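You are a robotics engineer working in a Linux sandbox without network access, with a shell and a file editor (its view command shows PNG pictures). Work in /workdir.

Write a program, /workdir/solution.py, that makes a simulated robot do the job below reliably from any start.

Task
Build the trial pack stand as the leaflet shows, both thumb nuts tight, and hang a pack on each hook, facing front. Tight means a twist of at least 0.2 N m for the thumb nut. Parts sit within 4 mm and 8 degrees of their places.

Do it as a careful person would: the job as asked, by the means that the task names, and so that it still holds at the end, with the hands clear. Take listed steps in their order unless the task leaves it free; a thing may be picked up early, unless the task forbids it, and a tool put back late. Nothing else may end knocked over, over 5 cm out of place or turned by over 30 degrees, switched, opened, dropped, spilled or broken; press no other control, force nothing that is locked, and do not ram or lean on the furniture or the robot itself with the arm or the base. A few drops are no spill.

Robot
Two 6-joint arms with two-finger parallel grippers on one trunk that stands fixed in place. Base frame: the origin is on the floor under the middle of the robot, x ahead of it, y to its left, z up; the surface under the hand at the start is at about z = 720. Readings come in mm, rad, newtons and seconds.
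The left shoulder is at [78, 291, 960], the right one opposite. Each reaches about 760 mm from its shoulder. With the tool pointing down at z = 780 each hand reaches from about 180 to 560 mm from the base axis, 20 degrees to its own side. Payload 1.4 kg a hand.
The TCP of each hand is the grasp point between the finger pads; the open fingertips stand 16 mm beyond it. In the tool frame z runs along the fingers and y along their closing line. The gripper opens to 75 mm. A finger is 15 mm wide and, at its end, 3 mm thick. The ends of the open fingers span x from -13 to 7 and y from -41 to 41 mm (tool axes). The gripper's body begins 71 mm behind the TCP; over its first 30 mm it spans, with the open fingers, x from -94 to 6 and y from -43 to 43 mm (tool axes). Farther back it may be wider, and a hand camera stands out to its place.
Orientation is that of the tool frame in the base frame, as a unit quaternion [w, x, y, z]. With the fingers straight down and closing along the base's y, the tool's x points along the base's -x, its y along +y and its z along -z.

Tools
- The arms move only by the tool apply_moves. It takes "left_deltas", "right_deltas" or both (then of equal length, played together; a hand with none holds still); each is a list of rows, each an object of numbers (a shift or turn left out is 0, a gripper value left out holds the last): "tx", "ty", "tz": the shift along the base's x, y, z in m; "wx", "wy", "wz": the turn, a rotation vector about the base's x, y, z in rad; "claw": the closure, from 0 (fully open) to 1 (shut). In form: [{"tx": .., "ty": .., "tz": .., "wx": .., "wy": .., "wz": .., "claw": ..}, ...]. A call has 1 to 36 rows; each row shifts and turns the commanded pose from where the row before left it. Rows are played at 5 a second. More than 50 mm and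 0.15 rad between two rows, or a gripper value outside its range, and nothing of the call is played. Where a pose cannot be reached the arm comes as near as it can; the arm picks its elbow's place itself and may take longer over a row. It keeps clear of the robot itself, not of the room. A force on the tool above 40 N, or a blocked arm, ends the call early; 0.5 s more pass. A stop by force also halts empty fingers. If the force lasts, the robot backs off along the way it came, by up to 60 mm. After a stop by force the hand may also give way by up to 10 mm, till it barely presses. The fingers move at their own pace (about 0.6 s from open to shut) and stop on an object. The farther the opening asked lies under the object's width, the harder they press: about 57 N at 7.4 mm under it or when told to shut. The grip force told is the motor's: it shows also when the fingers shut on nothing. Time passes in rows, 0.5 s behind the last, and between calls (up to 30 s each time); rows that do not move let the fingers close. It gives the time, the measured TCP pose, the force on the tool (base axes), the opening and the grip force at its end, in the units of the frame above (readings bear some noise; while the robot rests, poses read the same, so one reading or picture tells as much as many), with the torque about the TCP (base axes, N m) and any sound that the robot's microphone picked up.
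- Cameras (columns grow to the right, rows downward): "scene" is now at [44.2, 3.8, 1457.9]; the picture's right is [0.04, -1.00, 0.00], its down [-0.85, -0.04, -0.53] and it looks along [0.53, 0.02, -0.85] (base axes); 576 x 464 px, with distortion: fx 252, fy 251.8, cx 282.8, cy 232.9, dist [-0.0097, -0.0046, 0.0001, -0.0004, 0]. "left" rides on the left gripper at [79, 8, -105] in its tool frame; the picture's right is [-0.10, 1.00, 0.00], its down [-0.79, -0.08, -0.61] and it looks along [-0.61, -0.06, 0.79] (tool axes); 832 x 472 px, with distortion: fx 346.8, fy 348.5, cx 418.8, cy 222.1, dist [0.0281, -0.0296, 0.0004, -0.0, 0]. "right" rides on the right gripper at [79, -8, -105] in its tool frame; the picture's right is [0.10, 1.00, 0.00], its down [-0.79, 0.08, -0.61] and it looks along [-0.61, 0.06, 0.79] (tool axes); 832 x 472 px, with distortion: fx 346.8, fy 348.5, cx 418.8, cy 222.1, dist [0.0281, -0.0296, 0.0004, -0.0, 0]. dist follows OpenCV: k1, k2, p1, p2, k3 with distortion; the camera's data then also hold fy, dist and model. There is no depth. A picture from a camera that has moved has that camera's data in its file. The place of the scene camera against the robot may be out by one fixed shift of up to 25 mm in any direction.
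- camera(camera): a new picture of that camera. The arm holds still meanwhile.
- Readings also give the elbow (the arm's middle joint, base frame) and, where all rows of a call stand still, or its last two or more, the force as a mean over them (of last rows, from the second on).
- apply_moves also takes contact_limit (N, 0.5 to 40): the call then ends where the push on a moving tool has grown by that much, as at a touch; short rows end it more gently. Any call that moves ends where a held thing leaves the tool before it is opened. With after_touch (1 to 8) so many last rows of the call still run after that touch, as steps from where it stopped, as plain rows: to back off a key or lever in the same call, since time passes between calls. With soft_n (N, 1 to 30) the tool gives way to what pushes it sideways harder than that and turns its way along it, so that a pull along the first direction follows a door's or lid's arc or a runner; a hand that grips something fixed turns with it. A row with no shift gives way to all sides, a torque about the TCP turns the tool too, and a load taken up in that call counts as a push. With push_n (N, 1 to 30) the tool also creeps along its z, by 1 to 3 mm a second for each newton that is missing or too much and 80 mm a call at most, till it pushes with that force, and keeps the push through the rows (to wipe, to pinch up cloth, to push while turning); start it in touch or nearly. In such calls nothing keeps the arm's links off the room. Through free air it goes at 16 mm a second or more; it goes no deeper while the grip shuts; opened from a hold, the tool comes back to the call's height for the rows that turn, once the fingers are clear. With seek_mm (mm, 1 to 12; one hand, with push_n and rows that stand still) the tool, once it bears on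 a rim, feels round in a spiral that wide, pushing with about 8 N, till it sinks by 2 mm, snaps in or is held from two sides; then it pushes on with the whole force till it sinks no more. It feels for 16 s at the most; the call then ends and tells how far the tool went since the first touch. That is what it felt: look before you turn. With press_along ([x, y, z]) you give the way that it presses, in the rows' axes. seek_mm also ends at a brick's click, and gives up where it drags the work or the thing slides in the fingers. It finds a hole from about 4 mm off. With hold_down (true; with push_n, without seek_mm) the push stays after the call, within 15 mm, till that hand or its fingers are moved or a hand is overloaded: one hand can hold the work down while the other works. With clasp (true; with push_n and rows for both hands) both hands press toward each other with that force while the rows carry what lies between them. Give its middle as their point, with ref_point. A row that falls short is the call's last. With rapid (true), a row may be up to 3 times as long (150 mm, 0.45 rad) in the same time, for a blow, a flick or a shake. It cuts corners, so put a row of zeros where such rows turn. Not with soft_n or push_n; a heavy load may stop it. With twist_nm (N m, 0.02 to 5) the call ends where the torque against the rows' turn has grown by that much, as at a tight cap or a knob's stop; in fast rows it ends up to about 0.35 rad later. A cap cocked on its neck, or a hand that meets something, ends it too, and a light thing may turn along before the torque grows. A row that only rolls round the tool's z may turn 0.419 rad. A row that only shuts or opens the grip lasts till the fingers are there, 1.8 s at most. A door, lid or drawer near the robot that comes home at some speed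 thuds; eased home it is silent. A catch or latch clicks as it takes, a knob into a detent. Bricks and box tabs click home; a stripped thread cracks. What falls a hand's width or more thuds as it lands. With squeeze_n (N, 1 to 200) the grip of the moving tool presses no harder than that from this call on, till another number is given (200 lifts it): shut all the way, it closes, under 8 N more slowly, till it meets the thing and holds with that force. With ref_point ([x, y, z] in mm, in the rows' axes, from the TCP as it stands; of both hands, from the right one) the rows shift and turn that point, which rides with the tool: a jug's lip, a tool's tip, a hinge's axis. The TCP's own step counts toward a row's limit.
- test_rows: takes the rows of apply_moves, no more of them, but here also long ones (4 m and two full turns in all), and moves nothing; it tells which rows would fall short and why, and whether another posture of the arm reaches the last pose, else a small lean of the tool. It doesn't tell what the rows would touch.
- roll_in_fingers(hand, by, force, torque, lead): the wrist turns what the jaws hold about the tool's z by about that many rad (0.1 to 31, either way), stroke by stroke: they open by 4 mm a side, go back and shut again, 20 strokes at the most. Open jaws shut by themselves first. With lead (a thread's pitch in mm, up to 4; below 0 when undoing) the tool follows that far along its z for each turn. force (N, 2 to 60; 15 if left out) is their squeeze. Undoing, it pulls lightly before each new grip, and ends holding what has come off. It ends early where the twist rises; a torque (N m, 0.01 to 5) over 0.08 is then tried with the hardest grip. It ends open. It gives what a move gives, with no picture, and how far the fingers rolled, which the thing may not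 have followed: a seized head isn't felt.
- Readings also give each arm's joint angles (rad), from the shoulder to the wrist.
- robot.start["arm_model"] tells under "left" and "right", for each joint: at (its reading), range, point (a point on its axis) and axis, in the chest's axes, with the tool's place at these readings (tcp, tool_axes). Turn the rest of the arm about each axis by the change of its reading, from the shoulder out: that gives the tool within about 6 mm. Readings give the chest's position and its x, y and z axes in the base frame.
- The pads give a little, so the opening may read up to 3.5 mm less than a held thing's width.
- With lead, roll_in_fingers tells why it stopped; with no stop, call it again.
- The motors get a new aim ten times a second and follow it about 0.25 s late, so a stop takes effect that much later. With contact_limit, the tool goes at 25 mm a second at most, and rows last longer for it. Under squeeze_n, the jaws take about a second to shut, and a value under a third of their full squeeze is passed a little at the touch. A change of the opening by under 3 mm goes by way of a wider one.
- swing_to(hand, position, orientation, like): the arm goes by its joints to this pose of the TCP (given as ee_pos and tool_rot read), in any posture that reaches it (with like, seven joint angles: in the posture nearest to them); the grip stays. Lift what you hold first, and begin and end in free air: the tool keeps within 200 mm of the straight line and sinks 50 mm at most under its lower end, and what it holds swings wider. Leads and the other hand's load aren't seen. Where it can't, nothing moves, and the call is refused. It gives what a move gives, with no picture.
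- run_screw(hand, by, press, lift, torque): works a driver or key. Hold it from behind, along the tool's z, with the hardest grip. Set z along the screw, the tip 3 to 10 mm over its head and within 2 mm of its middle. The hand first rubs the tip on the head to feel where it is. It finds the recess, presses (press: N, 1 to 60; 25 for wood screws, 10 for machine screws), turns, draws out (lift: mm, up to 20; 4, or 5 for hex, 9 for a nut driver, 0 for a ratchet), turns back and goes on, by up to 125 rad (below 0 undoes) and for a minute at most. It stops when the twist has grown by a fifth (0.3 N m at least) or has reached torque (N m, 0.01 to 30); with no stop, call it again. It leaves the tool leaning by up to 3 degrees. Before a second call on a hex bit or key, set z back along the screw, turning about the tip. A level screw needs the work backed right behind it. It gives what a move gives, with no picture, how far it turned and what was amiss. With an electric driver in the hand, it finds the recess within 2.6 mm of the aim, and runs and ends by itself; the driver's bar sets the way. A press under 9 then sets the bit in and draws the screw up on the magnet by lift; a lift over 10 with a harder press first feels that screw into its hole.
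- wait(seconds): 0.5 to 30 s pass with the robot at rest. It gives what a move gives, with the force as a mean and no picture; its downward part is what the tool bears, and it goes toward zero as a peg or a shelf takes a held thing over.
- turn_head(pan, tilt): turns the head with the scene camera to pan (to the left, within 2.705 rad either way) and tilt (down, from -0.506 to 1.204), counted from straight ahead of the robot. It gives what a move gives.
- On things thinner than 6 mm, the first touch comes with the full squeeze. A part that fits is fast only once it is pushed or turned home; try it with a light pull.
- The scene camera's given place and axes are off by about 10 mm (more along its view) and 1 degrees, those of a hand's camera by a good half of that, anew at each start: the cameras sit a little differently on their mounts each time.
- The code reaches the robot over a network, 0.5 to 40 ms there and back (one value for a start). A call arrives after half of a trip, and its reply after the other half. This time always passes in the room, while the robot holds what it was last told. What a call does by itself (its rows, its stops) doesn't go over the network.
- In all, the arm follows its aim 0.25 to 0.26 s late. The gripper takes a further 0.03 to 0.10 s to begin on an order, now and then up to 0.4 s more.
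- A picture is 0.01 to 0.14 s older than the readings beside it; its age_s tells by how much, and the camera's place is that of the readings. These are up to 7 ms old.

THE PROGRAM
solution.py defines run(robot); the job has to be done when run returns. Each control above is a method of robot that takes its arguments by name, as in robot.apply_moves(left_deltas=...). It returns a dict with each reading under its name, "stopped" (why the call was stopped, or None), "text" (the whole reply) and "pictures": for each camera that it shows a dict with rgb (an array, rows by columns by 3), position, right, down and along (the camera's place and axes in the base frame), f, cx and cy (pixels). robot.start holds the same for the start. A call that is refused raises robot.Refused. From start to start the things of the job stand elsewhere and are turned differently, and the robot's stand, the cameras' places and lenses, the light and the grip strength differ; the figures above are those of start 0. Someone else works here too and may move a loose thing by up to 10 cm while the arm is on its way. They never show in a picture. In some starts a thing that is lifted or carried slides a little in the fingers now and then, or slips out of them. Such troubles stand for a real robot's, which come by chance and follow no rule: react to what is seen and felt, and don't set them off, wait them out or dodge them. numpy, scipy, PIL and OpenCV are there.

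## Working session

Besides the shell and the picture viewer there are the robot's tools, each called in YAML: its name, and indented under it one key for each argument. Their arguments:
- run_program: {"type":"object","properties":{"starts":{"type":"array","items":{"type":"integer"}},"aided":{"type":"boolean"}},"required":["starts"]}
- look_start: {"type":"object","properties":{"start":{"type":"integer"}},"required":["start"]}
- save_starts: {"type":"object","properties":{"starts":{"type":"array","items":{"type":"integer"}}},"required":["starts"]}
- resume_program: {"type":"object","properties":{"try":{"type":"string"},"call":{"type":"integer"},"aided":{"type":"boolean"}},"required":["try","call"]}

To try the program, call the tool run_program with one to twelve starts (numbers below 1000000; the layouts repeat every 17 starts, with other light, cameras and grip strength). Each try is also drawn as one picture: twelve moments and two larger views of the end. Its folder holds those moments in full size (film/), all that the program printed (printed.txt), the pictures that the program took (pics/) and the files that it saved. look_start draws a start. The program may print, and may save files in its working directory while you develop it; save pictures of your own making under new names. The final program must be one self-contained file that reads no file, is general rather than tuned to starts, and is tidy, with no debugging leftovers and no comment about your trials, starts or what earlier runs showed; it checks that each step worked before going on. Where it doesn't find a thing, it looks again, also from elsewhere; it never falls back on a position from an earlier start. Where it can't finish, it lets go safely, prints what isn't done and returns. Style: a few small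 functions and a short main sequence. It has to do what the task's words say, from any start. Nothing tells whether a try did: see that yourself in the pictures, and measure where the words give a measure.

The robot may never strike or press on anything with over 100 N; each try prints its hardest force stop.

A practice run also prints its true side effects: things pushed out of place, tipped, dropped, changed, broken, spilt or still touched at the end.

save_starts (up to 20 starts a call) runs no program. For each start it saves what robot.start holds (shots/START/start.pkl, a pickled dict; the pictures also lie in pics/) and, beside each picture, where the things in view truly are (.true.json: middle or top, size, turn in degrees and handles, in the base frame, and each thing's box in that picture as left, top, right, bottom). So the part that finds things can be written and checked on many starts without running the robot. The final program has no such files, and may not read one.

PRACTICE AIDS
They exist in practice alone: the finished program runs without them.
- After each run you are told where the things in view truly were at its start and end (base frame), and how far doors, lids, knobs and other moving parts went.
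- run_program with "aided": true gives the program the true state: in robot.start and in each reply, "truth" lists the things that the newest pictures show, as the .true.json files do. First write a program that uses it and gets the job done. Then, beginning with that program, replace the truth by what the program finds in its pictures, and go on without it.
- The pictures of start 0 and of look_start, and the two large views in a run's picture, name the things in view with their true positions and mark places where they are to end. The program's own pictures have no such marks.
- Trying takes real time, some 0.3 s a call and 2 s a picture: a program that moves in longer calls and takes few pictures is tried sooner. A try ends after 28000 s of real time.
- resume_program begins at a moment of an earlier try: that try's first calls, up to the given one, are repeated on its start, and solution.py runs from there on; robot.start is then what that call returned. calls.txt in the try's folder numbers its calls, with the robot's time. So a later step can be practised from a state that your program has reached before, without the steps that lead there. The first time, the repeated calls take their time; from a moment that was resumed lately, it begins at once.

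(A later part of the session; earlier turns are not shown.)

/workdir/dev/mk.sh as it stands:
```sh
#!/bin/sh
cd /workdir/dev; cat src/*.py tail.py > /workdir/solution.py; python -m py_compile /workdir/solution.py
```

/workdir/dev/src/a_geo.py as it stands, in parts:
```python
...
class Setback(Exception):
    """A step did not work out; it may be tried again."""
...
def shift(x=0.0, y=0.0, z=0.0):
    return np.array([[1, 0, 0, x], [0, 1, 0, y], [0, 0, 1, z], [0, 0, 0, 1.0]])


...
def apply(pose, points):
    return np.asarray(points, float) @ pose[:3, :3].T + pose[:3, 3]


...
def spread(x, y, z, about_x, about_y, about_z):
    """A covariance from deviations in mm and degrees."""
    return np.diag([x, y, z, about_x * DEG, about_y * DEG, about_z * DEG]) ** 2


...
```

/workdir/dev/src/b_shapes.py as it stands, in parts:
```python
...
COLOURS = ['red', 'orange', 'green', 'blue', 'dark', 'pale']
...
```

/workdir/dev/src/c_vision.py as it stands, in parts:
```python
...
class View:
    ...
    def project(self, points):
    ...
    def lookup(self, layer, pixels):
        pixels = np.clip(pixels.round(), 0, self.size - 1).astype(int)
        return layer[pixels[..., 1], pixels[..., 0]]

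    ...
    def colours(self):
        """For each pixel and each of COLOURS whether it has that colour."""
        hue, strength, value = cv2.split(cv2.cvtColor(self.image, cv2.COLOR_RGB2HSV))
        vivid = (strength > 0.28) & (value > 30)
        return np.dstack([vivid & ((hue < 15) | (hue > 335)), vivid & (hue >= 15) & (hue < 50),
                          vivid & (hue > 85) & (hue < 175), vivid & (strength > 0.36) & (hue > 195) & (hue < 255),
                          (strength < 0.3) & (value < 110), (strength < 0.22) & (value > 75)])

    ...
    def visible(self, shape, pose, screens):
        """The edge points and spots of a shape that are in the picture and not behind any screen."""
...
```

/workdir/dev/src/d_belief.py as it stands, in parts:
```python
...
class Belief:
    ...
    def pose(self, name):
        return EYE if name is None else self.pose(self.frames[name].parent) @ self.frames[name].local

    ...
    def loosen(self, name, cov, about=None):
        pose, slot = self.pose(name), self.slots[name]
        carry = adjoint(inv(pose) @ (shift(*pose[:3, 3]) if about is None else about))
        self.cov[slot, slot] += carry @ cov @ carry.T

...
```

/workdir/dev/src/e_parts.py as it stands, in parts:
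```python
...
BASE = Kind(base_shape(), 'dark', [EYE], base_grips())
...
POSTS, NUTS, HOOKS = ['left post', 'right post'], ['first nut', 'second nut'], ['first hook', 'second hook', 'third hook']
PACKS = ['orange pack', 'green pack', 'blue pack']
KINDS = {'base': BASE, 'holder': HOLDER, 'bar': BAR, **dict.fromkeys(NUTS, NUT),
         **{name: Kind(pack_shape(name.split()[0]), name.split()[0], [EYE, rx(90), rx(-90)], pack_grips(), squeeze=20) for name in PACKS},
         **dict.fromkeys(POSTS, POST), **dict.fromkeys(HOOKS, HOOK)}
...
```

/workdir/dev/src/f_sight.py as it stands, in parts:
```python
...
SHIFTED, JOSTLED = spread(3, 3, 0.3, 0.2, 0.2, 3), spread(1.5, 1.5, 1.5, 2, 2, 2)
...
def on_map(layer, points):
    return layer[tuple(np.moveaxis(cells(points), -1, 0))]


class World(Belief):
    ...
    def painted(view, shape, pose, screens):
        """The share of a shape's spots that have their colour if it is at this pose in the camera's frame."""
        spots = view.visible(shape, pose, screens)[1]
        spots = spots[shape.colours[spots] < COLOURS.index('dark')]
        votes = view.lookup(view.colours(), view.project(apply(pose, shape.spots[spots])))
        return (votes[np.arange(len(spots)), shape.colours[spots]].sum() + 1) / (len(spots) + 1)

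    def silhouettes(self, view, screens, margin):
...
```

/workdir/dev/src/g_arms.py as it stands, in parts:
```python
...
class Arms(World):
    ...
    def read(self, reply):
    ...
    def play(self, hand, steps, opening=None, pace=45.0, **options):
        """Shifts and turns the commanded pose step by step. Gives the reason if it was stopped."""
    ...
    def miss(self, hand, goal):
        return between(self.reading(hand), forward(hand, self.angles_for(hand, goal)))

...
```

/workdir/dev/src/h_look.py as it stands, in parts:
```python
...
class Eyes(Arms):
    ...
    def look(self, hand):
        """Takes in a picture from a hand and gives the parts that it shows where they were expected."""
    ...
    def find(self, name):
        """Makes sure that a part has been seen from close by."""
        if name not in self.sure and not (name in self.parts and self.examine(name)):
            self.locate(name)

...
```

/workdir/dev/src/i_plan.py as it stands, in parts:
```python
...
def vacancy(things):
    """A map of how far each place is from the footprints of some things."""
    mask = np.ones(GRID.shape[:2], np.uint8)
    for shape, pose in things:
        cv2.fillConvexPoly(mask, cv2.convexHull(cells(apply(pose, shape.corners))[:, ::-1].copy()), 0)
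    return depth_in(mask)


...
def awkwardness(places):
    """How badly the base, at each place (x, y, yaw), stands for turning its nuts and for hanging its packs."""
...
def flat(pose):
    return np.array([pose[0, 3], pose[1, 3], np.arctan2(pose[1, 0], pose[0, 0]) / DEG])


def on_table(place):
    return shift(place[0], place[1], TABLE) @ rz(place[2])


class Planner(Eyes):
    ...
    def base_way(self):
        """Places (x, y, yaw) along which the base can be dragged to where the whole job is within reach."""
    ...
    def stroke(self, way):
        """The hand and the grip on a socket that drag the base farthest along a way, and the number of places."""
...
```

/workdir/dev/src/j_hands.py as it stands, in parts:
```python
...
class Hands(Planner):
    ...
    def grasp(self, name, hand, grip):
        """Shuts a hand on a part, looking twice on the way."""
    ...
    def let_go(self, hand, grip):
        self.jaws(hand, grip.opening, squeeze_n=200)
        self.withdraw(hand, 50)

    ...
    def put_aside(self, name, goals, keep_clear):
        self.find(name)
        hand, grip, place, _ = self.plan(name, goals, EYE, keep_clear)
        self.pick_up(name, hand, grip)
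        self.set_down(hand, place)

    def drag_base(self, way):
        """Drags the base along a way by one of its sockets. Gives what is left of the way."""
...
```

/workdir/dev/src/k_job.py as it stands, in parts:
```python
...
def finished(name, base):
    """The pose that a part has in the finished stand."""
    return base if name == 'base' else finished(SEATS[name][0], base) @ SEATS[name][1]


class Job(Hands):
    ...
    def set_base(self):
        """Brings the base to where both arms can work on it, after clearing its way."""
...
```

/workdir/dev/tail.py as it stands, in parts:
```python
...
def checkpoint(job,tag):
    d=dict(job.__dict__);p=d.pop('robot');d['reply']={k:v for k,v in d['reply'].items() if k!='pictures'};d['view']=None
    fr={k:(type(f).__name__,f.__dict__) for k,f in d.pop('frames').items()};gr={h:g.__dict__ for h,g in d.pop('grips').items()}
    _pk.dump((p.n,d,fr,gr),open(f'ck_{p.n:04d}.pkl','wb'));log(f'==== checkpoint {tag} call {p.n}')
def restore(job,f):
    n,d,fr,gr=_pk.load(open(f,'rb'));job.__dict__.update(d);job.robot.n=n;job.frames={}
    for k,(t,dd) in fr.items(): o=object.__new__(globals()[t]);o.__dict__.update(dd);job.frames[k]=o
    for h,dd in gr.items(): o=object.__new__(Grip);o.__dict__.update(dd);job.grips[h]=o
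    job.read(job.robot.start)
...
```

```bash
cd /workdir/dev; cat src/i_plan.py src/j_hands.py src/k_job.py tail.py; cat lib.py dbg.py
```

```text
# ---------------------------------------------------------------- planning

HOP, STANDOFF = 6.0, 65.0
NUT_REACH, ROD_ROOM = 425.0, 370.0


def vacancy(things):
    """A map of how far each place is from the footprints of some things."""
    mask = np.ones(GRID.shape[:2], np.uint8)
    for shape, pose in things:
        cv2.fillConvexPoly(mask, cv2.convexHull(cells(apply(pose, shape.corners))[:, ::-1].copy()), 0)
    return depth_in(mask)


def cheapest_way(costs, goals, direct):
    """costs holds a row for the start, some for goals and the rest for places between, and a column for each grip.
    Gives the total and the hops as (from, grip, to)."""
    rows = np.arange(len(costs))
    onward, layers, ways = np.where((rows > 0) & (rows <= goals), 0, np.inf), [], []
    for hops in range(3):
        ends = (costs + onward[:, None]).argmin(0)
        totals = costs + (costs + onward[:, None]).min(0)
        layers.insert(0, (totals.argmin(1), ends))
        place, way = 0, []
        for grips, ends in layers:
            way.append((place, grips[place], ends[grips[place]]))
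            place = way[-1][2]
        ways += [(totals[0].min(), way)] if direct or hops else []
        onward = np.where(rows > goals, totals.min(1) + HOP, np.inf)
    return min(ways, key=lambda entry: entry[0])


def awkwardness(places):
    """How badly the base, at each place (x, y, yaw), stands for turning its nuts and for hanging its packs."""
    centre, spin = places[..., 0] + 1j * places[..., 1], np.exp(1j * places[..., 2] * DEG)
    cost = (np.angle(spin * 1j) / (25 * DEG)) ** 2
    for side in SIDE.values():
        stud = centre + spin * complex(-side * SOCKET_X, SOCKET_Y)
        tip = centre + spin * complex(-side * HOOK_PITCH, SOCKET_Y + ROD_TIP[1])
        cost += np.maximum(0, (abs(stud - complex(60, 300 * side)) - NUT_REACH) / 12) ** 2
        cost += np.maximum(0, (ROD_ROOM - tip.real) / 15) ** 2
    return cost


def flat(pose):
    return np.array([pose[0, 3], pose[1, 3], np.arctan2(pose[1, 0], pose[0, 0]) / DEG])


def on_table(place):
    return shift(place[0], place[1], TABLE) @ rz(place[2])


class Planner(Eyes):
    """Chooses hands, grips, places to put things aside and the way of the base."""

    def resting_places(self, name, keep_clear):
        kind = KINDS[name]
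        free = np.minimum(self.floor + 5, vacancy(self.obstacles(name, *SIDE) + keep_clear))
        spots = CHANCE.permutation(GRID[(free > 25) & (GRID[..., 0] < 580) & (np.abs(GRID[..., 1] - 80) < 400)])[:5000]
        places = (shift(*spot) @ rz(CHANCE.uniform(0, 360)) @ kind.rests[0] for spot in spots)
        return list(islice((place for place in places if on_map(free, apply(place, kind.shape.dots)).min() > 20), 250))

    def strain(self, hand, tools):
        """A cost that grows toward the joints' limits."""
        slack = leeway(self.joints(hand).reading_for(tools))
        return np.where(slack > LEEWAY, 0.1 / np.maximum(slack, LEEWAY), np.inf)

    def grip_costs(self, grips, places, entry=shift(0, 0, 45), standoff=STANDOFF):
        """For each place the cost of each grip with the left hand, then with the right."""
        tools = places[:, None] @ np.array([grip.pose for grip in grips])
        lowest = (tools[..., 2, :3] @ gripper_shape(round(grips[0].opening)).corners.T).min(-1) + tools[..., 2, 3]
        costs = np.where(lowest > TABLE + 1.5, [grip.cost / 2 for grip in grips], np.inf)
        stages = (tools, tools @ shift(0, 0, -standoff), entry @ tools)
        return np.hstack([costs + np.max([self.strain(hand, stage) for stage in stages], 0) for hand in SIDE])

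    def tightness(self, name, grip, place, obstacles):
        """A cost that grows as the open hand comes near other things on its way to a grip."""
        bodies, own = [(gripper_shape(round(grip.opening)), EYE)], KINDS[name].shape
        room = 9.0
        for back in (0, 20, 40, STANDOFF):
            tool = place @ grip.pose @ shift(0, 0, -back)
            room = self.clearance(bodies, tool, obstacles, room, table=False)
            if room < 1.5 or gap(bodies[0][0], tool, own, place, 2) < 1.5:
                return np.inf
        return (9 - room) / 3

    def plan(self, name, goals, entry, keep_clear=None):
        """The first hop of the cheapest way for a part to one of its goals, which it enters from the pose entry.
        With keep_clear the part is only put aside. Gives the hand, the grip, the pose and whether that is a goal."""
        grips, obstacles = KINDS[name].grips, self.obstacles(name, *SIDE)
        places = np.array([self.pose(name), *goals, *self.resting_places(name, keep_clear or [])])
        costs = self.grip_costs(grips, places)
        checked = np.zeros(costs.shape, bool)
        costs[1:len(goals) + 1] = self.grip_costs(grips, np.array(goals), entry, 25) + [0 if grip.fits else np.inf for grip in grips * 2]
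        for _ in range(1500):
            total, way = cheapest_way(costs, len(goals), keep_clear is None)
            fresh = [(row, column) for start, column, end in way for row in (start, end) if not checked[row, column]]
            if total == np.inf:
                break
            if not fresh:
                _, column, end = way[0]
                return list(SIDE)[column // len(grips)], grips[column % len(grips)], places[end], end <= len(goals)
            row, column = fresh[0]
            grip, twins = grips[column % len(grips)], [column % len(grips), column % len(grips) + len(grips)]
            if row == 0 or row > len(goals):
                costs[row, twins] += self.tightness(name, grip, places[row], obstacles + (keep_clear or []) * bool(row))
            elif keep_clear is None:
                costs[row, twins] += sum(self.tightness(name, grip, place, obstacles) for place in (places[row], entry @ places[row]))
            checked[row, twins] = True
            costs += 0.02 * ~checked
        raise Setback(f'there is no way to take the {name} to its place')

    def base_way(self):
        """Places (x, y, yaw) along which the base can be dragged to where the whole job is within reach."""
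        start, riders = flat(self.pose('base')), self.family('base') + self.family('holder')
        fixed = np.minimum(np.minimum(self.room, self.floor + 20), vacancy([(HOLDER.shape, self.pose('holder'))]))
        rim = BASE.shape.dots[BASE.shape.dots[:, 2] == 0][::2, :2] @ [1, 1j]
        loose = {name: apply(self.pose(name), KINDS[name].shape.dots[::len(KINDS[name].shape.dots) // 12])[:, :2] @ [1, 1j]
                 for name in self.parts if name not in riders}

        def ways(plans):
            corners = np.concatenate([np.broadcast_to(start, plans[:, :1].shape), plans], 1)
            return np.linspace(corners[:, :-1], corners[:, 1:], 13, axis=2)[:, :, 1:].reshape(len(plans), -1, 3)

        def costs(way):
            centre, spin = (way[..., 0] + 1j * way[..., 1])[..., None], np.exp(1j * way[..., 2:] * DEG)
            points = centre + spin * rim
            room = on_map(fixed, np.stack([points.real, points.imag], -1)).min(2)
            cost = (np.maximum(0, 22 - room) ** 2).mean(1) / 25 + (np.maximum(0, 25 - room[:, -1]) / 10) ** 2
            cost += np.abs(np.diff(points, axis=1, prepend=[[complex(*start[:2]) + np.exp(1j * start[2] * DEG) * rim]] * len(way))).max(2).sum(1) / 300
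            for name, dots in loose.items():
                local = (dots - centre) / spin
                apart = np.maximum(abs(local.real) - 140, abs(local.imag) - 60).min((1, 2))
                cost += np.clip((28 - apart) / 10, 0, 1) * (3 if name in HOOKS else 0.8)
            return cost + awkwardness(way[:, -1])

        found = []
        for yaw in [yaw for yaw in (-450, -90, 270) if abs(yaw - start[2]) < 230] * 2:
            mean, deviation = np.linspace(start, (410, 30, yaw), 4)[1:], np.tile([50.0, 60, 35], (3, 1))
            for _ in range(25):
                plans = CHANCE.normal(mean, deviation, (120, 3, 3))
                elite = plans[np.argsort(costs(ways(plans)))[:14]]
                mean, deviation = elite.mean(0), 0.5 * deviation + 0.5 * elite.std(0)
            found.append(ways(mean[None]))
        return min(found, key=lambda way: costs(way)[0])[0]

    def stroke(self, way):
        """The hand and the grip on a socket that drag the base farthest along a way, and the number of places."""
        places = np.array([self.pose('base')] + [on_table(place) for place in way])
        obstacles, best = self.obstacles('base', *SIDE), (0, None, None, 0)
        costs = self.grip_costs(BASE.grips, places)
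        reaches = np.cumprod(costs < np.inf, 0).sum(0) - 1
        merits = reaches - np.where(np.arange(len(places))[:, None] <= reaches, costs, 0).max(0)
        for column in np.argsort(-merits):
            grip, merit = BASE.grips[column % len(BASE.grips)], merits[column]
            if merit <= best[0]:
                break
            merit -= self.tightness('base', grip, places[0], self.obstacles('base', *SIDE) + self.riders('base'))
            bodies, count = [(gripper_shape(round(grip.opening)), EYE)], 0
            while merit > best[0] and count < reaches[column] and self.clearance(bodies, places[count + 1] @ grip.pose, obstacles, 9) > 8:
                count += 1
            if merit - reaches[column] + count > best[0]:
                best = (merit - reaches[column] + count, list(SIDE)[column // len(BASE.grips)], grip, count)
        if not best[3]:
            raise Setback('the base cannot be gripped')
        return best[1:]

    def riders(self, name):
        return [(KINDS[part].shape, self.pose(part)) for part in self.family(name)[1:]]


# ---------------------------------------------------------------- taking and leaving things

class Hands(Planner):
    """Takes parts up, carries them and lets them go."""

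    def grasp(self, name, hand, grip):
        """Shuts a hand on a part, looking twice on the way."""
        self.park(OTHER[hand])
        self.travel(hand, self.pose(name) @ grip.pose @ shift(0, 0, -STANDOFF), grip.opening)
        for back in (27, 0):
            if name not in self.look(hand):
                self.sure -= set(self.family(name) + [self.frames[name].parent])
                self.withdraw(hand, 40 - back)
                raise Setback(f'the {name} is not where it was')
            self.glide(hand, self.pose(name) @ grip.pose @ shift(0, 0, -back), tolerance=0.8 + back / 20)
        self.jaws(hand, 0, squeeze_n=KINDS[name].squeeze)
        if not -4.5 < self.openings[hand] - grip.width < 1.5:
            self.loosen(name, SHIFTED)
            self.sure.discard(name)
            self.let_go(hand, grip)
            raise Setback(f'the fingers did not close on the {name} as they should')

    def pick_up(self, name, hand, grip):
        self.grasp(name, hand, grip)
        pads = self.pose(hand) @ grip.centre
        askew = untwist(inv(pads) @ self.pose(name) @ grip.pose @ grip.centre)
        pose = pads @ twist(askew * [1, 0, 1, 0, 1, 0]) @ inv(grip.pose @ grip.centre)
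        self.place(name, hand, pose, spread(1.2, 0.3, 1.2, 0.7, 2, 0.7), pads)
        self.grips[hand] = grip
        self.glide(hand, shift(0, 0, 45) @ self.pose(hand), leg=16, rounds=0)
        self.check_load(hand)

    def check_load(self, hand):
        """Looks at a part in the hand, where it may have slid."""
        name, grip = self.held(hand), self.grips[hand]
        for slid in (1, 3, 6):
            self.loosen(name, spread(slid, 0.1, slid, 0.3, 2.5 * slid, 0.3), self.pose(hand) @ grip.centre)
            if self.openings[hand] < grip.width - 4.5:
                break
            if name in self.look(hand):
                return
        self.place(name, 'table', self.pose(name), SHIFTED)
        self.sure.discard(name)
        raise Setback(f'the {name} has slipped out of the hand')

    def tool_for(self, hand, pose):
        """Where a hand has to be for the part in it to be at a pose."""
        return pose @ inv(self.frames[self.held(hand)].local)

    def withdraw(self, hand, distance):
        self.play(hand, [np.r_[-distance * self.pose(hand)[:3, 2], 0, 0, 0]], pace=15)

    def let_go(self, hand, grip):
        self.jaws(hand, grip.opening, squeeze_n=200)
        self.withdraw(hand, 50)

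    def set_down(self, hand, place):
        name = self.held(hand)
        self.travel(hand, self.tool_for(hand, shift(0, 0, 40) @ place))
        self.check_load(hand)
        resting = self.tool_for(hand, place)
        self.glide(hand, shift(0, 0, 4) @ resting, tolerance=1.2)
        self.play(hand, [[0, 0, -5.5, 0, 0, 0]], pace=3)
        self.place(name, 'table', place, spread(3, 3, 0.3, 0.2, 0.2, 3))
        self.let_go(hand, self.grips[hand])
        if name not in self.look(hand):
            self.sure.discard(name)
            raise Setback(f'the {name} is not where it was put')

    def fetch(self, name, parent, seat, entry):
        """Takes a part so that it can be fitted at its seat, putting it down and taking it anew if need be."""
        for _ in range(4):
            self.find(name)
            seat_pose = self.pose(parent) @ seat
            goals = [seat_pose @ twin for twin in KINDS[name].twins]
            hand, grip, place, last = self.plan(name, goals, seat_pose @ entry @ inv(seat_pose))
            self.pick_up(name, hand, grip)
            if last:
                self.swap(name, inv(place) @ seat_pose)
                return hand
            self.set_down(hand, place)
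        raise Setback(f'the {name} cannot be gripped as it has to be')

    def put_aside(self, name, goals, keep_clear):
        self.find(name)
        hand, grip, place, _ = self.plan(name, goals, EYE, keep_clear)
        self.pick_up(name, hand, grip)
        self.set_down(hand, place)

    def drag_base(self, way):
        """Drags the base along a way by one of its sockets. Gives what is left of the way."""
        hand, grip, count = self.stroke(way)
        self.grasp('base', hand, grip)
        offset = inv(on_table(flat(self.pose('base')))) @ self.pose(hand)
        path = [self.angles_for(hand, shift(0, 0, 1) @ on_table(place) @ offset) for place in way[:count]]
        stopped = self.follow(hand, line([self.joints(hand).angles, *path], 14))
        self.place('base', 'table', on_table(flat(self.pose(hand) @ inv(offset))), spread(5, 5, 0.2, 0.1, 0.1, 4),
                   shift(*self.pose(hand)[:3, 3]))
        self.let_go(hand, grip)
        self.sure.discard('base')
        self.insist(stopped)
        self.find('base')
        return way[count:]


# ---------------------------------------------------------------- the job

SEATS = {**{name: ('base', shift(x, SOCKET_Y, PLATE)) for name, x in zip(POSTS, (-SOCKET_X, SOCKET_X))},
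         'bar': ('base', shift(0, SOCKET_Y, PLATE + SHOULDER)),
         **{name: ('bar', shift(x, 0, BAR_HEIGHT)) for name, x in zip(NUTS, (-SOCKET_X, SOCKET_X))},
         **{name: ('bar', shift(x, 0, BAR_HEIGHT)) for name, x in zip(HOOKS, (-HOOK_PITCH, 0, HOOK_PITCH))},
         **{name: (hook, shift(0, -30, ROD_Z + 3.3 - HOLE_TOP)) for name, hook in zip(PACKS, HOOKS)}}


def finished(name, base):
    """The pose that a part has in the finished stand."""
    return base if name == 'base' else finished(SEATS[name][0], base) @ SEATS[name][1]


class Job(Hands):
    def __init__(self, robot):
        super().__init__(robot)
        self.grips = {}

    def set_base(self):
        """Brings the base to where both arms can work on it, after clearing its way."""
        self.find('base')
        if awkwardness(flat(self.pose('base'))) < 3:
            return
        way = self.base_way()
        swept = [(BASE.shape, on_table(place)) for place in way[::2]] + [(BASE.shape, on_table(way[-1]))]
        stand = [(KINDS[name].shape, finished(name, swept[-1][1])) for name in POSTS]
        for name in ['bar'] + NUTS + PACKS + HOOKS:
            if self.frames[name].parent == 'table' and on_map(vacancy(swept), apply(self.pose(name), KINDS[name].shape.dots)).min() < 16:
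                self.put_aside(name, [finished(name, swept[-1][1]) @ twin for twin in KINDS[name].twins], swept[::2] + swept[-1:] + stand)
        goal = way[-1]
        while len(way):
            way = self.drag_base(way)
        if awkwardness(flat(self.pose('base'))) > awkwardness(goal) + 3:
            raise Setback('the base has not got to its place')


# ======== development tail
import pickle as _pk, time as _tm, os as _os, sys as _sys, traceback as _tb
exec(open('/workdir/dev/dbg.py').read())
np.set_printoptions(precision=1,suppress=True,linewidth=220)
_LOG=open('log.txt','w',buffering=1);_T0=_tm.time()
def log(*a): print(*a,file=_LOG)
class Proxy:
    def __init__(s,r): s.r=r;s.n=0;s.start=r.start;s.Refused=r.Refused;s.truth={};s.last=r.start
    def __getattr__(s,k):
        f=getattr(s.r,k)
        def g(**kw):
            o=f(**kw);s.n+=1
            if k=='camera':
                if 'truth' in o: s.truth=o['truth']
                s.pic=o['pictures'][kw['camera']];return o
            s.last=o;h='left' if 'left_deltas' in kw or kw.get('hand')=='left' else 'right'
            rows=kw.get(h+'_deltas',[]);d=[sum(r.get(a,0) for r in rows)*(1000 if a[0]=='t' else 57.3) for a in('tx','ty','tz','wx','wy','wz')]
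            log(f"    #{s.n} {k[:5]} {h[0]} n{len(rows)} {np.array(d)}",{a:b for a,b in kw.items() if 'deltas' not in a and a!='hand'} or '',o.get(h+'_ee_pos'),'F',o.get(h+'_ft_force'),'w',o.get(h+'_width'),o.get(h+'_grasp_force'),o.get('stopped') or '',*[f'{a}={b}' for a,b in o.items() if 'sound' in a or 'heard' in a])
            if k in('roll_in_fingers',) or 'seek_mm' in kw or 'twist_nm' in kw: log('     ',{a:b for a,b in o.items() if a not in s.start})
            return o
        return g
def _wrap(cls,name,show=None):
    f=getattr(cls,name)
    def g(self,*a,**k):
        log(f'{_tm.time()-_T0:.0f}s #{self.robot.n} {name}',*[x if isinstance(x,str) else f'grip(p{x.pitch} w{x.width} b{x.centre[2,3]:.0f})' if isinstance(x,Grip) else x[:3,3] if getattr(x,'shape',0)==(4,4) else '' for x in a])
        try: r=f(self,*a,**k)
        except Setback as e:
            if not getattr(e,'told',0): log('  !!',name,e);e.told=1
            raise
        if show: log('   ->',show(r))
        return r
    setattr(cls,name,g)
for _c,_ns in ((Arms,'travel'),(Eyes,'examine locate survey'),(Planner,'plan base_way'),(Hands,'grasp check_load set_down fetch put_aside drag_base let_go')):
    for _n in _ns.split(): _wrap(_c,_n)
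_wrap(Eyes,'spot',str);_wrap(Arms,'glide',lambda r:round(r,2))
_oa=World.observe_all
def _observe_all(self,view,names):
    sc=_oa(self,view,names);n=self.robot.n
    log(f'   #{n} {view.camera}',' '.join(f"{k.split()[0][:3]}{k.split()[-1][0]}:{'-' if v is None else int(v*100)}" for k,v in sc.items()))
    cv2.imwrite(f'ov_{n:04d}.jpg',overlay(self,view,list(sc),scores=sc)[...,::-1],[1,88])
    return sc
World.observe_all=_observe_all
def checkpoint(job,tag):
    d=dict(job.__dict__);p=d.pop('robot');d['reply']={k:v for k,v in d['reply'].items() if k!='pictures'};d['view']=None
    fr={k:(type(f).__name__,f.__dict__) for k,f in d.pop('frames').items()};gr={h:g.__dict__ for h,g in d.pop('grips').items()}
    _pk.dump((p.n,d,fr,gr),open(f'ck_{p.n:04d}.pkl','wb'));log(f'==== checkpoint {tag} call {p.n}')
def restore(job,f):
    n,d,fr,gr=_pk.load(open(f,'rb'));job.__dict__.update(d);job.robot.n=n;job.frames={}
    for k,(t,dd) in fr.items(): o=object.__new__(globals()[t]);o.__dict__.update(dd);job.frames[k]=o
    for h,dd in gr.items(): o=object.__new__(Grip);o.__dict__.update(dd);job.grips[h]=o
    job.read(job.robot.start)
def state(job):
    for n in job.parts: T=job.pose(n);log(f'  {n:12s} on {job.frames[n].parent:10s}',apply(T,KINDS[n].shape.middle),round(yaw_of(T),1),'tilt',round(np.degrees(np.arccos(min(1,T[2,2]))),1),n in job.sure)
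def run(robot):
    job=Job(Proxy(robot))
    try: exec(open('/workdir/dev/script.py').read(),{**globals(),'job':job,'robot':job.robot})
    except Exception as e: log(_tb.format_exc());print('FAILED',repr(e))
    state(job);print('calls',job.robot.n,'time',round(_tm.time()-_T0))
import glob as _g,os as _o
_d=_o.path.dirname(_o.path.abspath(__file__))
for _f in sorted(_g.glob(_d+'/src/*.py')): exec(compile(open(_f).read(),_f,'exec'))
exec(open(_d+'/dbg.py').read())
def offline(f):
    import pickle
    n,d,fr,gr=pickle.load(open(f,'rb'));job=object.__new__(Job);job.__dict__.update(d);job.frames={};job.grips={}
    for k,(t,dd) in fr.items(): o=object.__new__(globals()[t]);o.__dict__.update(dd);job.frames[k]=o
    for h,dd in gr.items(): o=object.__new__(Grip);o.__dict__.update(dd);job.grips[h]=o
    return job
import pickle,time,json,glob,sys,os
np.set_printoptions(precision=1,suppress=True,linewidth=200)
TN={'stand base':['base'],'parts holder':['holder'],'crossbar':['bar'],'thumb nut':NUTS,'stand post':POSTS,'display hook':HOOKS,'vitamin d pack':PACKS[:1],'probiotic pack':PACKS[1:2],'melatonin pack':PACKS[2:]}
def truth_of(s):
    th={}
    for c in['scene','left','right']:
        for t in json.load(open(f'/workdir/shots/{s%17}/pics/000_{c}.true.json'))['things']: th[(t['name'],tuple(t['centre']))]=t
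    out={}
    for k,t in sorted(th.items(),key=lambda e:-e[0][1][1]):
        for n in TN.get(t['name'],[]):
            if n not in out: out[n]=t;break
    if 'holder' not in out:
        T=true_pose('left post',out['left post'])@inv(IN_HOLDER['left post']);out['holder']=dict(centre=list(apply(T,HOLDER.shape.middle)),yaw=out['left post']['yaw'],tilt=0)
    return out
def true_pose(n,t): return shift(*t['centre'])@rz(t['yaw'])@shift(*-KINDS[n].shape.middle-[0,0,1.5*(n=='base')])
def yaw_of(T): return np.degrees(np.arctan2(T[1,0],T[0,0]))
def overlay(w,view,names=None,scale=1,scores=None,gamma=.8,upright=True):
    im=(255*np.clip(view.image/235,0,1)**gamma).astype(np.uint8)
    if scale!=1: im=cv2.resize(im,None,fx=scale,fy=scale,interpolation=cv2.INTER_CUBIC)
    for n in (w.parts if names is None else names):
        sh=fingers_shape(round(w.openings[n],1)) if n in SIDE else KINDS[n].shape;C=inv(w.pose(view.camera))@w.pose(n)
        i=view.visible(sh,C,[] if n in SIDE else w.screens(view,[n]))[0];sc=(scores or {}).get(n,1)
        for p in (view.project(apply(C,sh.points[i]))+.5)*scale-.5: cv2.circle(im,(int(p[0]*16),int(p[1]*16)),10,(0,255,0) if sc and sc>=SEEN else (255,0,255),-1,cv2.LINE_AA,4)
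    return np.ascontiguousarray(im[::-1,::-1]) if view.size[0]==832 and upright else im
def sheet(ims,cols,name='/tmp/a.png',labels=None):
    h=max(i.shape[0] for i in ims);w=max(i.shape[1] for i in ims);W=np.zeros((h*((len(ims)+cols-1)//cols),w*cols,3),np.uint8)
    for k,i in enumerate(ims):
        W[k//cols*h:k//cols*h+i.shape[0],k%cols*w:k%cols*w+i.shape[1]]=i
        cv2.putText(W,str(labels[k] if labels else k),(k%cols*w+3,k//cols*h+14),0,.5,(255,255,0),1)
    cv2.imwrite(name,W[...,::-1])
```

```bash
cd /workdir/dev; ./mk.sh; echo ok
```

```text
ok
```

resume_program:
  try: "010_start2"
  call: 25

```text
start 2: the program ran to its end; ended at 161 s after 75 calls; force stops 0; side effects: hooks pack is still touched; picture: runs/012_start2/film.png
truly, at the start (base frame, mm): stand base middle [598.0, 98.0, 739.0], turned -93.0 degrees; stand post middle [608.0, -122.0, 809.0], turned -75.0 degrees; stand post middle [629.0, -199.0, 809.0], turned -75.0 degrees; crossbar middle [412.0, 43.0, 731.0], turned -89.0 degrees; display hook middle [514.0, -135.0, 755.0], turned -75.0 degrees; vitamin d pack middle [614.0, 373.0, 767.0], turned -100.0 degrees; display hook middle [528.0, -185.0, 755.0], turned -75.0 degrees; probiotic pack middle [410.0, 213.0, 767.0], turned -5.0 degrees; display hook middle [542.0, -235.0, 755.0], turned -75.0 degrees; melatonin pack middle [477.0, 252.0, 767.0], turned 174.0 degrees; thumb nut middle [351.0, 219.0, 728.0], turned 6.0 degrees; thumb nut middle [351.0, 29.0, 728.0], turned 71.0 degrees; magnesium bottle middle [375.0, -425.0, 764.0], turned -80.0 degrees; biotin bottle middle [405.0, -340.0, 758.0], turned -105.0 degrees; turmeric bottle middle [465.0, -425.0, 763.0], turned -65.0 degrees;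 brown carton left bottom flap middle [395.0, -580.0, 728.0], turned to 0.0 degrees (shut 90.0, open 0.0)
truly, at the end (base frame, mm): stand base middle [598.0, 98.0, 739.0], turned -93.0 degrees; stand post middle [608.0, -122.0, 809.0], turned -75.0 degrees; stand post middle [629.0, -199.0, 809.0], turned -75.0 degrees; crossbar middle [374.0, 385.0, 731.0], turned 91.0 degrees; display hook middle [514.0, -135.0, 755.0], turned -75.0 degrees; vitamin d pack middle [614.0, 373.0, 767.0], turned -100.0 degrees; display hook middle [528.0, -185.0, 755.0], turned -75.0 degrees; probiotic pack middle [408.0, -222.0, 810.0], turned -138.0 degrees; display hook middle [542.0, -235.0, 755.0], turned -75.0 degrees; melatonin pack middle [477.0, 252.0, 767.0], turned 174.0 degrees; thumb nut middle [351.0, 219.0, 728.0], turned 6.0 degrees; thumb nut middle [345.0, -248.0, 728.0], turned 0.0 degrees; biotin bottle middle [405.0, -340.0, 758.0], turned -105.0 degrees; parts holder middle [561.0, -176.0, 742.0], turned -75.0 degrees; magnesium bottle middle [375.0, -425.0, 764.0], turned -80.0 degrees; turmeric bottle middle [465.0, -425.0, 763.0], turned -65.0 degrees
truly, parts that move: brown carton left bottom flap turns from 90 (shut) to 0 (open) degrees: 0 at the start, 0 to 0 on the way, 0 at the end; brown carton front bottom flap turns from 90 (shut) to 0 (open) degrees: 0 at the start, 0 to 0 on the way, 0 at the end
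FAILED Setback('the green pack has slipped out of the hand')
calls 100 time 72
```

```bash
cd /workdir/runs/012_start2; cut -c1-190 log.txt | grep -v '^  File\|^    [a-z]' | tail -n 75
```

```text
40s #68 travel right [ 344.6 -251.2  778.4]
    #69 apply r n15 [  -4.3 -283.2   -6.7    1.3   -0.5  -71.5]  [346.0, -245.6, 785.8] F [3.6, 1.5, -2.1] w 25.7 56.8 
43s #69 check_load right
   #70 right camera holh:80 sech:70 thih:80 lefp:73 rigp:73 secn:83
44s #70 glide right [ 344.5 -251.5  743. ]
    #71 apply r n1 [ -0.2  -0.9 -13.4  -0.    0.2  -0.1]  [345.6, -246.8, 773.4] F [0.0, 1.1, 1.5] w 25.7 57.1 
    #72 apply r n1 [  0.   -0.6 -14.4  -0.1   0.7   0.2]  [343.6, -248.6, 759.3] F [-3.2, 0.3, 2.6] w 25.7 57.0 
    #73 apply r n1 [  1.9   0.3 -13.6   0.1  -0.1   0.1]  [346.6, -248.6, 744.6] F [-4.1, -0.2, 3.3] w 25.7 57.0 
    #74 apply r n1 [-0.8  0.2  0.8  0.1 -0.1 -0. ]  [346.8, -248.3, 744.8] F [-1.5, -0.8, 0.8] w 25.7 57.1 
    #75 apply r n1 [-0.9 -0.   0.6  0.1 -0.1 -0. ]  [345.4, -248.1, 745.3] F [3.1, 0.9, -2.8] w 25.7 57.4 
   -> 0.64
    #76 apply r n2 [ 0.   0.  -5.5  0.   0.   0. ]  [346.1, -248.3, 739.9] F [-2.7, -0.5, 1.0] w 25.7 57.6 
47s #76 let_go right grip(p0 w27 b9)
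    #77 apply r n2 [0. 0. 0. 0. 0. 0.] {'squeeze_n': 200} [345.8, -247.9, 739.0] F [-2.0, 0.9, -0.5] w 46.8 0.0 
    #78 apply r n4 [-0.2 -0.5 50.   0.   0.   0. ]  [346.5, -248.3, 789.1] F [0.6, 0.2, -3.2] w 46.8 0.0 
   #79 right camera holh:80 thih:77 sech:69 lefp:72 rigp:74 secn:82
49s #79 put_aside green pack  
49s #79 plan green pack  [0. 0. 0.] 
49s #79 grasp green pack right grip(p50 w48 b0)
49s #79 travel right [404.3 163.8 809. ] 
    #80 apply r n16 [ 61.6 418.9  23.5  47.4 -14.   19.8]  [409.0, 170.2, 814.0] F [-5.4, -6.0, 1.7] w 67.9 0.1 
   #81 right camera orap:83 grep:83 blup:80 basb:79 barb:85 firn:84
52s #81 glide right [406.6 192.8 784.7]
    #82 apply r n1 [  0.7  15.3 -11.2   0.4   0.1  -0.1]  [410.2, 186.3, 804.6] F [-5.2, -7.0, 1.9] w 67.9 0.0 
    #83 apply r n1 [  0.3  14.4 -13.1   0.3  -0.1  -0.4]  [408.8, 200.0, 791.2] F [-6.4, -7.0, 1.7] w 67.9 0.0 
   -> 2.01
   #84 right camera orap:79 grep:84 blup:76 basb:81 barb:86 firn:78
54s #84 glide right [408.2 213.5 767.4]
    #85 apply r n1 [ 0.7 11.2 -8.  -0.   0.1 -0.1]  [411.2, 211.6, 783.5] F [-7.0, -8.5, 2.5] w 67.9 0.0 
    #86 apply r n1 [-0.6 10.7 -8.4 -0.4  0.4 -0.2]  [410.5, 222.3, 776.8] F [-1.0, -0.1, 1.1] w 67.9 0.0 
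    #87 apply r n1 [ 0.2 -0.1 -1.3  0.2 -0.1  0.1]  [409.8, 222.1, 774.4] F [-3.8, -4.9, 2.9] w 67.9 0.0 
    #88 apply r n1 [ 0.7  0.   0.3  0.3 -0.3  0.1]  [410.7, 221.4, 773.4] F [0.7, 1.1, 1.0] w 67.9 0.1 
    #89 apply r n1 [ 0.1  0.5  1.   0.  -0.2  0.2]  [409.6, 222.1, 773.1] F [3.7, 3.4, -1.3] w 67.9 0.1 
    #90 apply r n1 [ 0.9 -0.   1.2  0.1 -0.   0.1]  [409.5, 221.9, 772.8] F [-3.3, -3.6, -0.7] w 67.9 0.0 
    #91 apply r n1 [ 0.9  0.1  1.4  0.2 -0.1  0.1]  [411.4, 222.6, 775.0] F [-0.6, -1.3, -1.5] w 67.9 0.1 
   -> 0.98
    #92 apply r n2 [0. 0. 0. 0. 0. 0.] {'squeeze_n': 20} [412.5, 223.3, 777.0] F [-6.5, -7.1, 2.1] w 46.8 16.6 
57s #92 glide right [409.9 214.7 814.5]
    #93 apply r n1 [-0.1 -0.1 14.9 -0.   0.   0. ]  [411.2, 223.0, 789.7] F [-0.2, 1.1, -3.4] w 46.8 16.3 
    #94 apply r n1 [ 1.2  0.1 17.1  0.1 -0.1 -0.1]  [413.3, 223.0, 805.8] F [-1.1, -1.2, -2.9] w 46.8 16.5 
    #95 apply r n1 [-0.9 -0.1 15.9  0.1 -0.1  0. ]  [412.7, 221.9, 822.6] F [-0.3, 0.6, -3.8] w 46.8 16.7 
   -> 1.4
59s #95 check_load right
   #96 right camera orap:82 blup:77 grep:74 barb:88 firn:79
60s #96 set_down right [ 410. -225.  720.]
60s #96 travel right [ 410.4 -225.3  807.7]
    #97 apply r n27 [  -2.2 -444.5   -8.5  -26.    -6.5 -130.6]  [408.8, -221.6, 816.6] F [-1.1, 0.3, 2.1] w 46.8 16.6 
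64s #97 check_load right
   #98 right camera holh:73 grep:0 lefp:85 rigp:79 thih:77 sech:64 firh:68
   #99 right camera lefp:79 holh:62 grep:0 rigp:75 thih:67 sech:67 firh:65
   #100 right camera holh:76 grep:0 lefp:87 rigp:81 thih:77 sech:66 firh:68
  !! check_load the green pack has slipped out of the hand
Traceback (most recent call last):
<run_path>.Setback: the green pack has slipped out of the hand

  base         on table      [599.  100.3 738.5] -92.1 tilt 0.3 True
  holder       on table      [ 560.9 -176.3  742.2] -74.3 tilt 0.2 True
  bar          on table      [370.4 387.7 731.4] 91.3 tilt 0.1 True
  first nut    on table      [348.5 218.8 728.2] 3.3 tilt 0.0 True
  second nut   on table      [ 345.3 -250.   728. ] -53.0 tilt 0.0 True
  orange pack  on table      [612.5 375.4 766.9] -99.6 tilt 0.1 True
  green pack   on table      [ 408.3 -224.1  810.7] -137.4 tilt 0.6 False
  blue pack    on table      [475.5 252.7 767.2] 173.8 tilt 0.2 True
  left post    on holder     [ 608.7 -120.9  808.4] -74.9 tilt 0.3 True
  right post   on holder     [ 630.  -198.4  808.8] -74.6 tilt 0.3 True
  first hook   on holder     [ 514.6 -135.2  754.8] -74.3 tilt 0.8 True
  second hook  on holder     [ 528.7 -185.6  754.9] -74.4 tilt 0.8 True
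  third hook   on holder     [ 542.7 -235.7  755.2] -74.3 tilt 0.5 True
```

```bash
cd /workdir/runs/012_start2; ls | head -50 | tr '\n' ' '; python - <<'E'
import cv2,numpy as np
a=cv2.imread('ov_0096.jpg');b=cv2.imread('ov_0098.jpg')
cv2.imwrite('/tmp/a.png',np.vstack([a,b]))
E
```

```text
calls.txt film film.png log.txt ov_0027.jpg ov_0030.jpg ov_0042.jpg ov_0045.jpg ov_0052.jpg ov_0056.jpg ov_0059.jpg ov_0068.jpg ov_0070.jpg ov_0079.jpg ov_0081.jpg ov_0084.jpg ov_0096.jpg ov_0098.jpg ov_0099.jpg ov_0100.jpg pics printed.txt solution.py 
```

View /tmp/a.png

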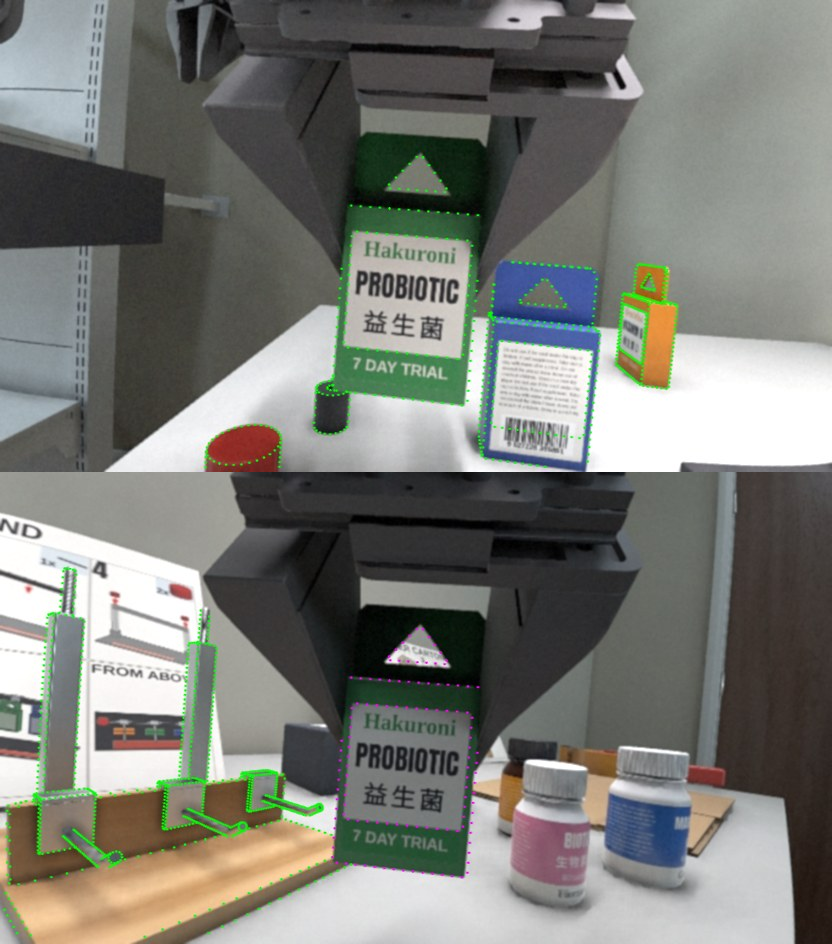

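```bash
cd /workdir/dev; python - <<'E'
import re
p='src/f_sight.py';s=open(p).read()
s=s.replace('''        """The share of a shape's spots that have their colour if it is at this pose in the camera's frame."""
        spots = view.visible(shape, pose, screens)[1]
        spots = spots[shape.colours[spots] < COLOURS.index('dark')]
        votes = view.lookup(view.colours(), view.project(apply(pose, shape.spots[spots])))
        return (votes[np.arange(len(spots)), shape.colours[spots]].sum() + 1) / (len(spots) + 1)
''','''        """The share of a shape's lit spots that have their colour if it is at this pose in the camera's frame."""
        spots = view.visible(shape, pose, screens)[1]
        pixels = view.project(apply(pose, shape.spots[spots]))
        votes = view.lookup(view.colours(), pixels)[np.arange(len(spots)), shape.colours[spots]]
        lit = (shape.colours[spots] < COLOURS.index('dark')) & (view.lookup(view.image, pixels).max(1) > 32)
        return (votes[lit].sum() + 1) / (lit.sum() + 1)
''')
open(p,'w').write(s)
E
./mk.sh
```

```text
(no output)
```

resume_program:
  try: "010_start2"
  call: 25

```text
start 2: the program ran to its end; ended at 226 s after 124 calls; force stops 0; side effects: none; picture: runs/013_start2/film.png
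truly, at the start (base frame, mm): stand base middle [598.0, 98.0, 739.0], turned -93.0 degrees; stand post middle [608.0, -122.0, 809.0], turned -75.0 degrees; stand post middle [629.0, -199.0, 809.0], turned -75.0 degrees; crossbar middle [412.0, 43.0, 731.0], turned -89.0 degrees; display hook middle [514.0, -135.0, 755.0], turned -75.0 degrees; vitamin d pack middle [614.0, 373.0, 767.0], turned -100.0 degrees; display hook middle [528.0, -185.0, 755.0], turned -75.0 degrees; probiotic pack middle [410.0, 213.0, 767.0], turned -5.0 degrees; display hook middle [542.0, -235.0, 755.0], turned -75.0 degrees; melatonin pack middle [477.0, 252.0, 767.0], turned 174.0 degrees; thumb nut middle [351.0, 219.0, 728.0], turned 6.0 degrees; thumb nut middle [351.0, 29.0, 728.0], turned 71.0 degrees; magnesium bottle middle [375.0, -425.0, 764.0], turned -80.0 degrees; biotin bottle middle [405.0, -340.0, 758.0], turned -105.0 degrees; turmeric bottle middle [465.0, -425.0, 763.0], turned -65.0 degrees; brown carton left bottom flap middle [395.0, -580.0, 728.0], turned to 0.0 degrees (shut 90.0, open 0.0)
truly, at the end (base frame, mm): stand base middle [461.0, 44.0, 739.0], turned -84.0 degrees; stand post middle [608.0, -122.0, 809.0], turned -75.0 degrees; stand post middle [629.0, -199.0, 809.0], turned -75.0 degrees; crossbar middle [373.0, 387.0, 731.0], turned 91.0 degrees; display hook middle [514.0, -135.0, 755.0], turned -75.0 degrees; display hook middle [528.0, -185.0, 755.0], turned -75.0 degrees; probiotic pack middle [386.0, -244.0, 767.0], turned -135.0 degrees; display hook middle [542.0, -235.0, 755.0], turned -75.0 degrees; thumb nut middle [351.0, 219.0, 728.0], turned 6.0 degrees; thumb nut middle [345.0, -214.0, 728.0], turned -18.0 degrees; parts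 holder middle [561.0, -176.0, 742.0], turned -75.0 degrees; magnesium bottle middle [375.0, -425.0, 764.0], turned -80.0 degrees; brown carton left bottom flap middle [395.0, -580.0, 728.0], turned to 0.0 degrees (shut 90.0, open 0.0); brown carton front bottom flap middle [391.0, -610.0, 722.0], turned to 0.0 degrees (shut 90.0, open 0.0); biotin bottle middle [405.0, -340.0, 758.0], turned -105.0 degrees; leaflet middle [793.0, -31.0, 853.0], turned -86.0 degrees
truly, parts that move: brown carton left bottom flap turns from 90 (shut) to 0 (open) degrees: 0 at the start, 0 to 0 on the way, 0 at the end; brown carton front bottom flap turns from 90 (shut) to 0 (open) degrees: 0 at the start, 0 to 0 on the way, 0 at the end
FAILED Setback('the base has not got to its place')
calls 149 time 113
```

```bash
cd /workdir/runs/013_start2; cut -c1-170 log.txt | grep -v '^  File\|^    [a-z]\|~~' | sed -n '/grasp base/,$p' | head -70
```

```text
96s #129 grasp base left grip(p30 w21.2 b5)
96s #129 travel left [598.9 221.1 804.3] 
    #130 apply l n11 [  73.9 -159.3   -1.2    0.8    1.6  -37.4]  [601.1, 216.9, 817.6] F [-2.1, 0.2, 2.5] w 40.6 0.2 
   #131 left camera basb:76 orap:74
98s #131 glide left [617.7 220.6 771.2]
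    #132 apply l n1 [  6.3   0.4 -12.4  -0.    0.1  -0.2]  [606.7, 217.8, 803.4] F [-10.1, 0.9, 1.3] w 40.6 0.1 
    #133 apply l n1 [  7.   -0.2 -10.4  -0.1   0.   -0.2]  [614.9, 218.6, 794.3] F [-9.0, 1.3, 1.3] w 40.6 0.2 
    #134 apply l n1 [  5.   -0.7 -13.6  -0.1   0.3  -0.5]  [618.4, 218.0, 779.5] F [-9.7, 0.9, 2.3] w 40.6 0.1 
   -> 2.1
   #135 left camera basb:74 orap:79
100s #135 glide left [631.  220.3 747.8]
    #136 apply l n1 [  7.4   0.8 -10.9  -0.1  -0.1   0.1]  [627.3, 218.2, 769.6] F [-11.0, 1.6, 1.6] w 40.6 0.0 
    #137 apply l n1 [  5.9   1.1 -11.8  -0.2   0.    0.2]  [634.8, 218.5, 759.2] F [-7.6, -0.9, 2.0] w 40.6 0.1 
    #138 apply l n1 [-1.1  0.3 -1.   0.1  0.   0.1]  [631.9, 219.6, 755.9] F [3.0, -0.5, 1.7] w 40.6 0.0 
    #139 apply l n1 [ 0.9 -0.5  1.3  0.1 -0.3  0.1]  [631.1, 218.6, 754.5] F [-2.0, 0.1, -1.6] w 40.6 0.1 
    #140 apply l n1 [ 1.4  0.2  2.3  0.1 -0.3  0.1]  [634.7, 218.7, 758.3] F [-3.7, 0.4, -0.2] w 40.6 0.0 
    #141 apply l n1 [-1.1  0.1 -0.4  0.1  0.1  0.1]  [634.7, 218.7, 758.4] F [-5.0, 0.7, -0.2] w 40.6 0.0 
    #142 apply l n1 [-1.1  0.1 -0.4  0.1  0.1  0.1]  [630.8, 218.6, 754.8] F [8.4, -1.4, -2.2] w 40.6 0.0 
   -> 3.87
    #143 apply l n2 [0. 0. 0. 0. 0. 0.] {'squeeze_n': 200} [630.4, 218.5, 755.2] F [7.7, -1.0, 0.1] w 21.4 56.8 
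    #144 apply l n36 [-114.3  -48.4   -0.2   -0.1    0.2   -5.4]  [529.5, 185.7, 759.9] F [10.7, 4.4, -8.6] w 22.6 57.2 
    #145 apply l n12 [-55.8 -25.1  -0.6  -0.3   0.2  -0.9]  [471.0, 156.8, 759.5] F [10.1, 3.1, -7.7] w 23.0 56.8 
110s #145 let_go left grip(p30 w21.2 b5)
    #146 apply l n2 [0. 0. 0. 0. 0. 0.] {'squeeze_n': 200} [463.8, 151.9, 757.8] F [4.7, 0.8, -3.1] w 41.3 1.3 
    #147 apply l n4 [-25.1   2.2  43.2   0.    0.    0. ]  [436.5, 149.6, 802.0] F [4.2, -1.6, -2.8] w 41.0 0.1 
111s #147 examine base
111s #147 travel left [391.5  96.7 867.4] 
    #148 apply l n6 [-45.3 -64.   74.9   0.7  -0.9 -36.5]  [390.5, 85.9, 875.7] F [0.1, 0.4, -2.9] w 74.9 0.0 
   #149 left camera holh:73 basb:70 lefp:61 firh:66
Traceback (most recent call last):
<run_path>.Setback: the base has not got to its place

  base         on table      [461.8  41.6 737.6] -83.8 tilt 0.0 True
  holder       on table      [ 560.9 -176.2  742.1] -74.3 tilt 0.1 True
  bar          on table      [370.  387.9 731.6] 91.5 tilt 0.1 True
  first nut    on table      [348.6 219.1 728.1] 4.7 tilt 0.0 True
  second nut   on table      [ 344.4 -215.3  727.9] -69.9 tilt 0.0 True
  orange pack  on table      [613.  375.1 766.7] -99.8 tilt 0.1 True
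  green pack   on table      [ 385.9 -245.7  767.2] -134.7 tilt 0.0 True
  blue pack    on table      [545.2 389.9 767.1] -54.5 tilt 0.1 True
  left post    on holder     [ 608.7 -121.   808.4] -74.6 tilt 0.2 True
  right post   on holder     [ 629.9 -198.3  808.6] -74.4 tilt 0.2 True
  first hook   on holder     [ 514.6 -135.1  754.8] -74.3 tilt 0.8 True
  second hook  on holder     [ 528.7 -185.3  754.7] -74.4 tilt 0.9 True
  third hook   on holder     [ 542.7 -235.4  754.8] -74.4 tilt 0.7 True
```

```bash
cd /workdir/dev; python - <<'E'
p='src/j_hands.py';s=open(p).read()
i=s.index('    def drag_base')
s=s[:i]+'''    def drag_base(self, way):
        """Drags the base along a way by one of its sockets, watching how it twists between the fingers."""
        hand, grip, count = self.stroke(way)
        self.grasp('base', hand, grip)
        offset = inv(on_table(flat(self.pose('base')))) @ self.pose(hand)
        led = lambda: on_table(flat(self.pose(hand) @ inv(offset)))
        for place in way[:count][::-1][::4][::-1]:
            lag = inv(led()) @ on_table(flat(self.pose('base')))
            stopped = self.play(hand, [self.miss(hand, shift(0, 0, 1) @ on_table(place) @ inv(lag) @ offset)], pace=12)
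            self.place('base', 'table', led() @ lag, spread(2, 2, 0.5, 0.3, 0.3, 3), shift(*self.pose(hand)[:3, 3]))
            if stopped or 'base' not in self.look(hand):
                break
        self.loosen('base', SHIFTED)
        self.let_go(hand, grip)
        self.sure.discard('base')
        self.find('base')
        return way[count:] if norm((flat(self.pose('base')) - way[count - 1])[:2]) < 20 else []


'''
open(p,'w').write(s)
p='src/k_job.py';s=open(p).read()
i=s.index('    def set_base')
s=s[:i]+'''    def set_base(self):
        """Brings the base to where both arms can work on it, after clearing its way."""
        self.find('base')
        for tolerance in (3, 3, 5, 8):
            now = awkwardness(flat(self.pose('base')))
            way = self.base_way() if now > tolerance else None
            if way is None or now < awkwardness(way[-1]) + tolerance:
                return
            swept = [(BASE.shape, on_table(place)) for place in way[::-2]]
            stand = [(KINDS[name].shape, finished(name, swept[0][1])) for name in POSTS]
            for name in ['bar'] + NUTS + PACKS + HOOKS:
                near = on_map(vacancy(swept), apply(self.pose(name), KINDS[name].shape.dots)).min() < 16
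                if near and self.frames[name].parent == 'table':
                    self.put_aside(name, [finished(name, swept[0][1]) @ twin for twin in KINDS[name].twins], swept[::2] + stand)
            while len(way):
                way = self.drag_base(way)
        raise Setback('the base has not got to its place')


'''
open(p,'w').write(s)
E
cat > script.py <<'E'
restore(job,'/workdir/runs/010_start2/ck_0025.pkl')
job.set_base();checkpoint(job,'base')
E
./mk.sh
```

```text
(no output)
```

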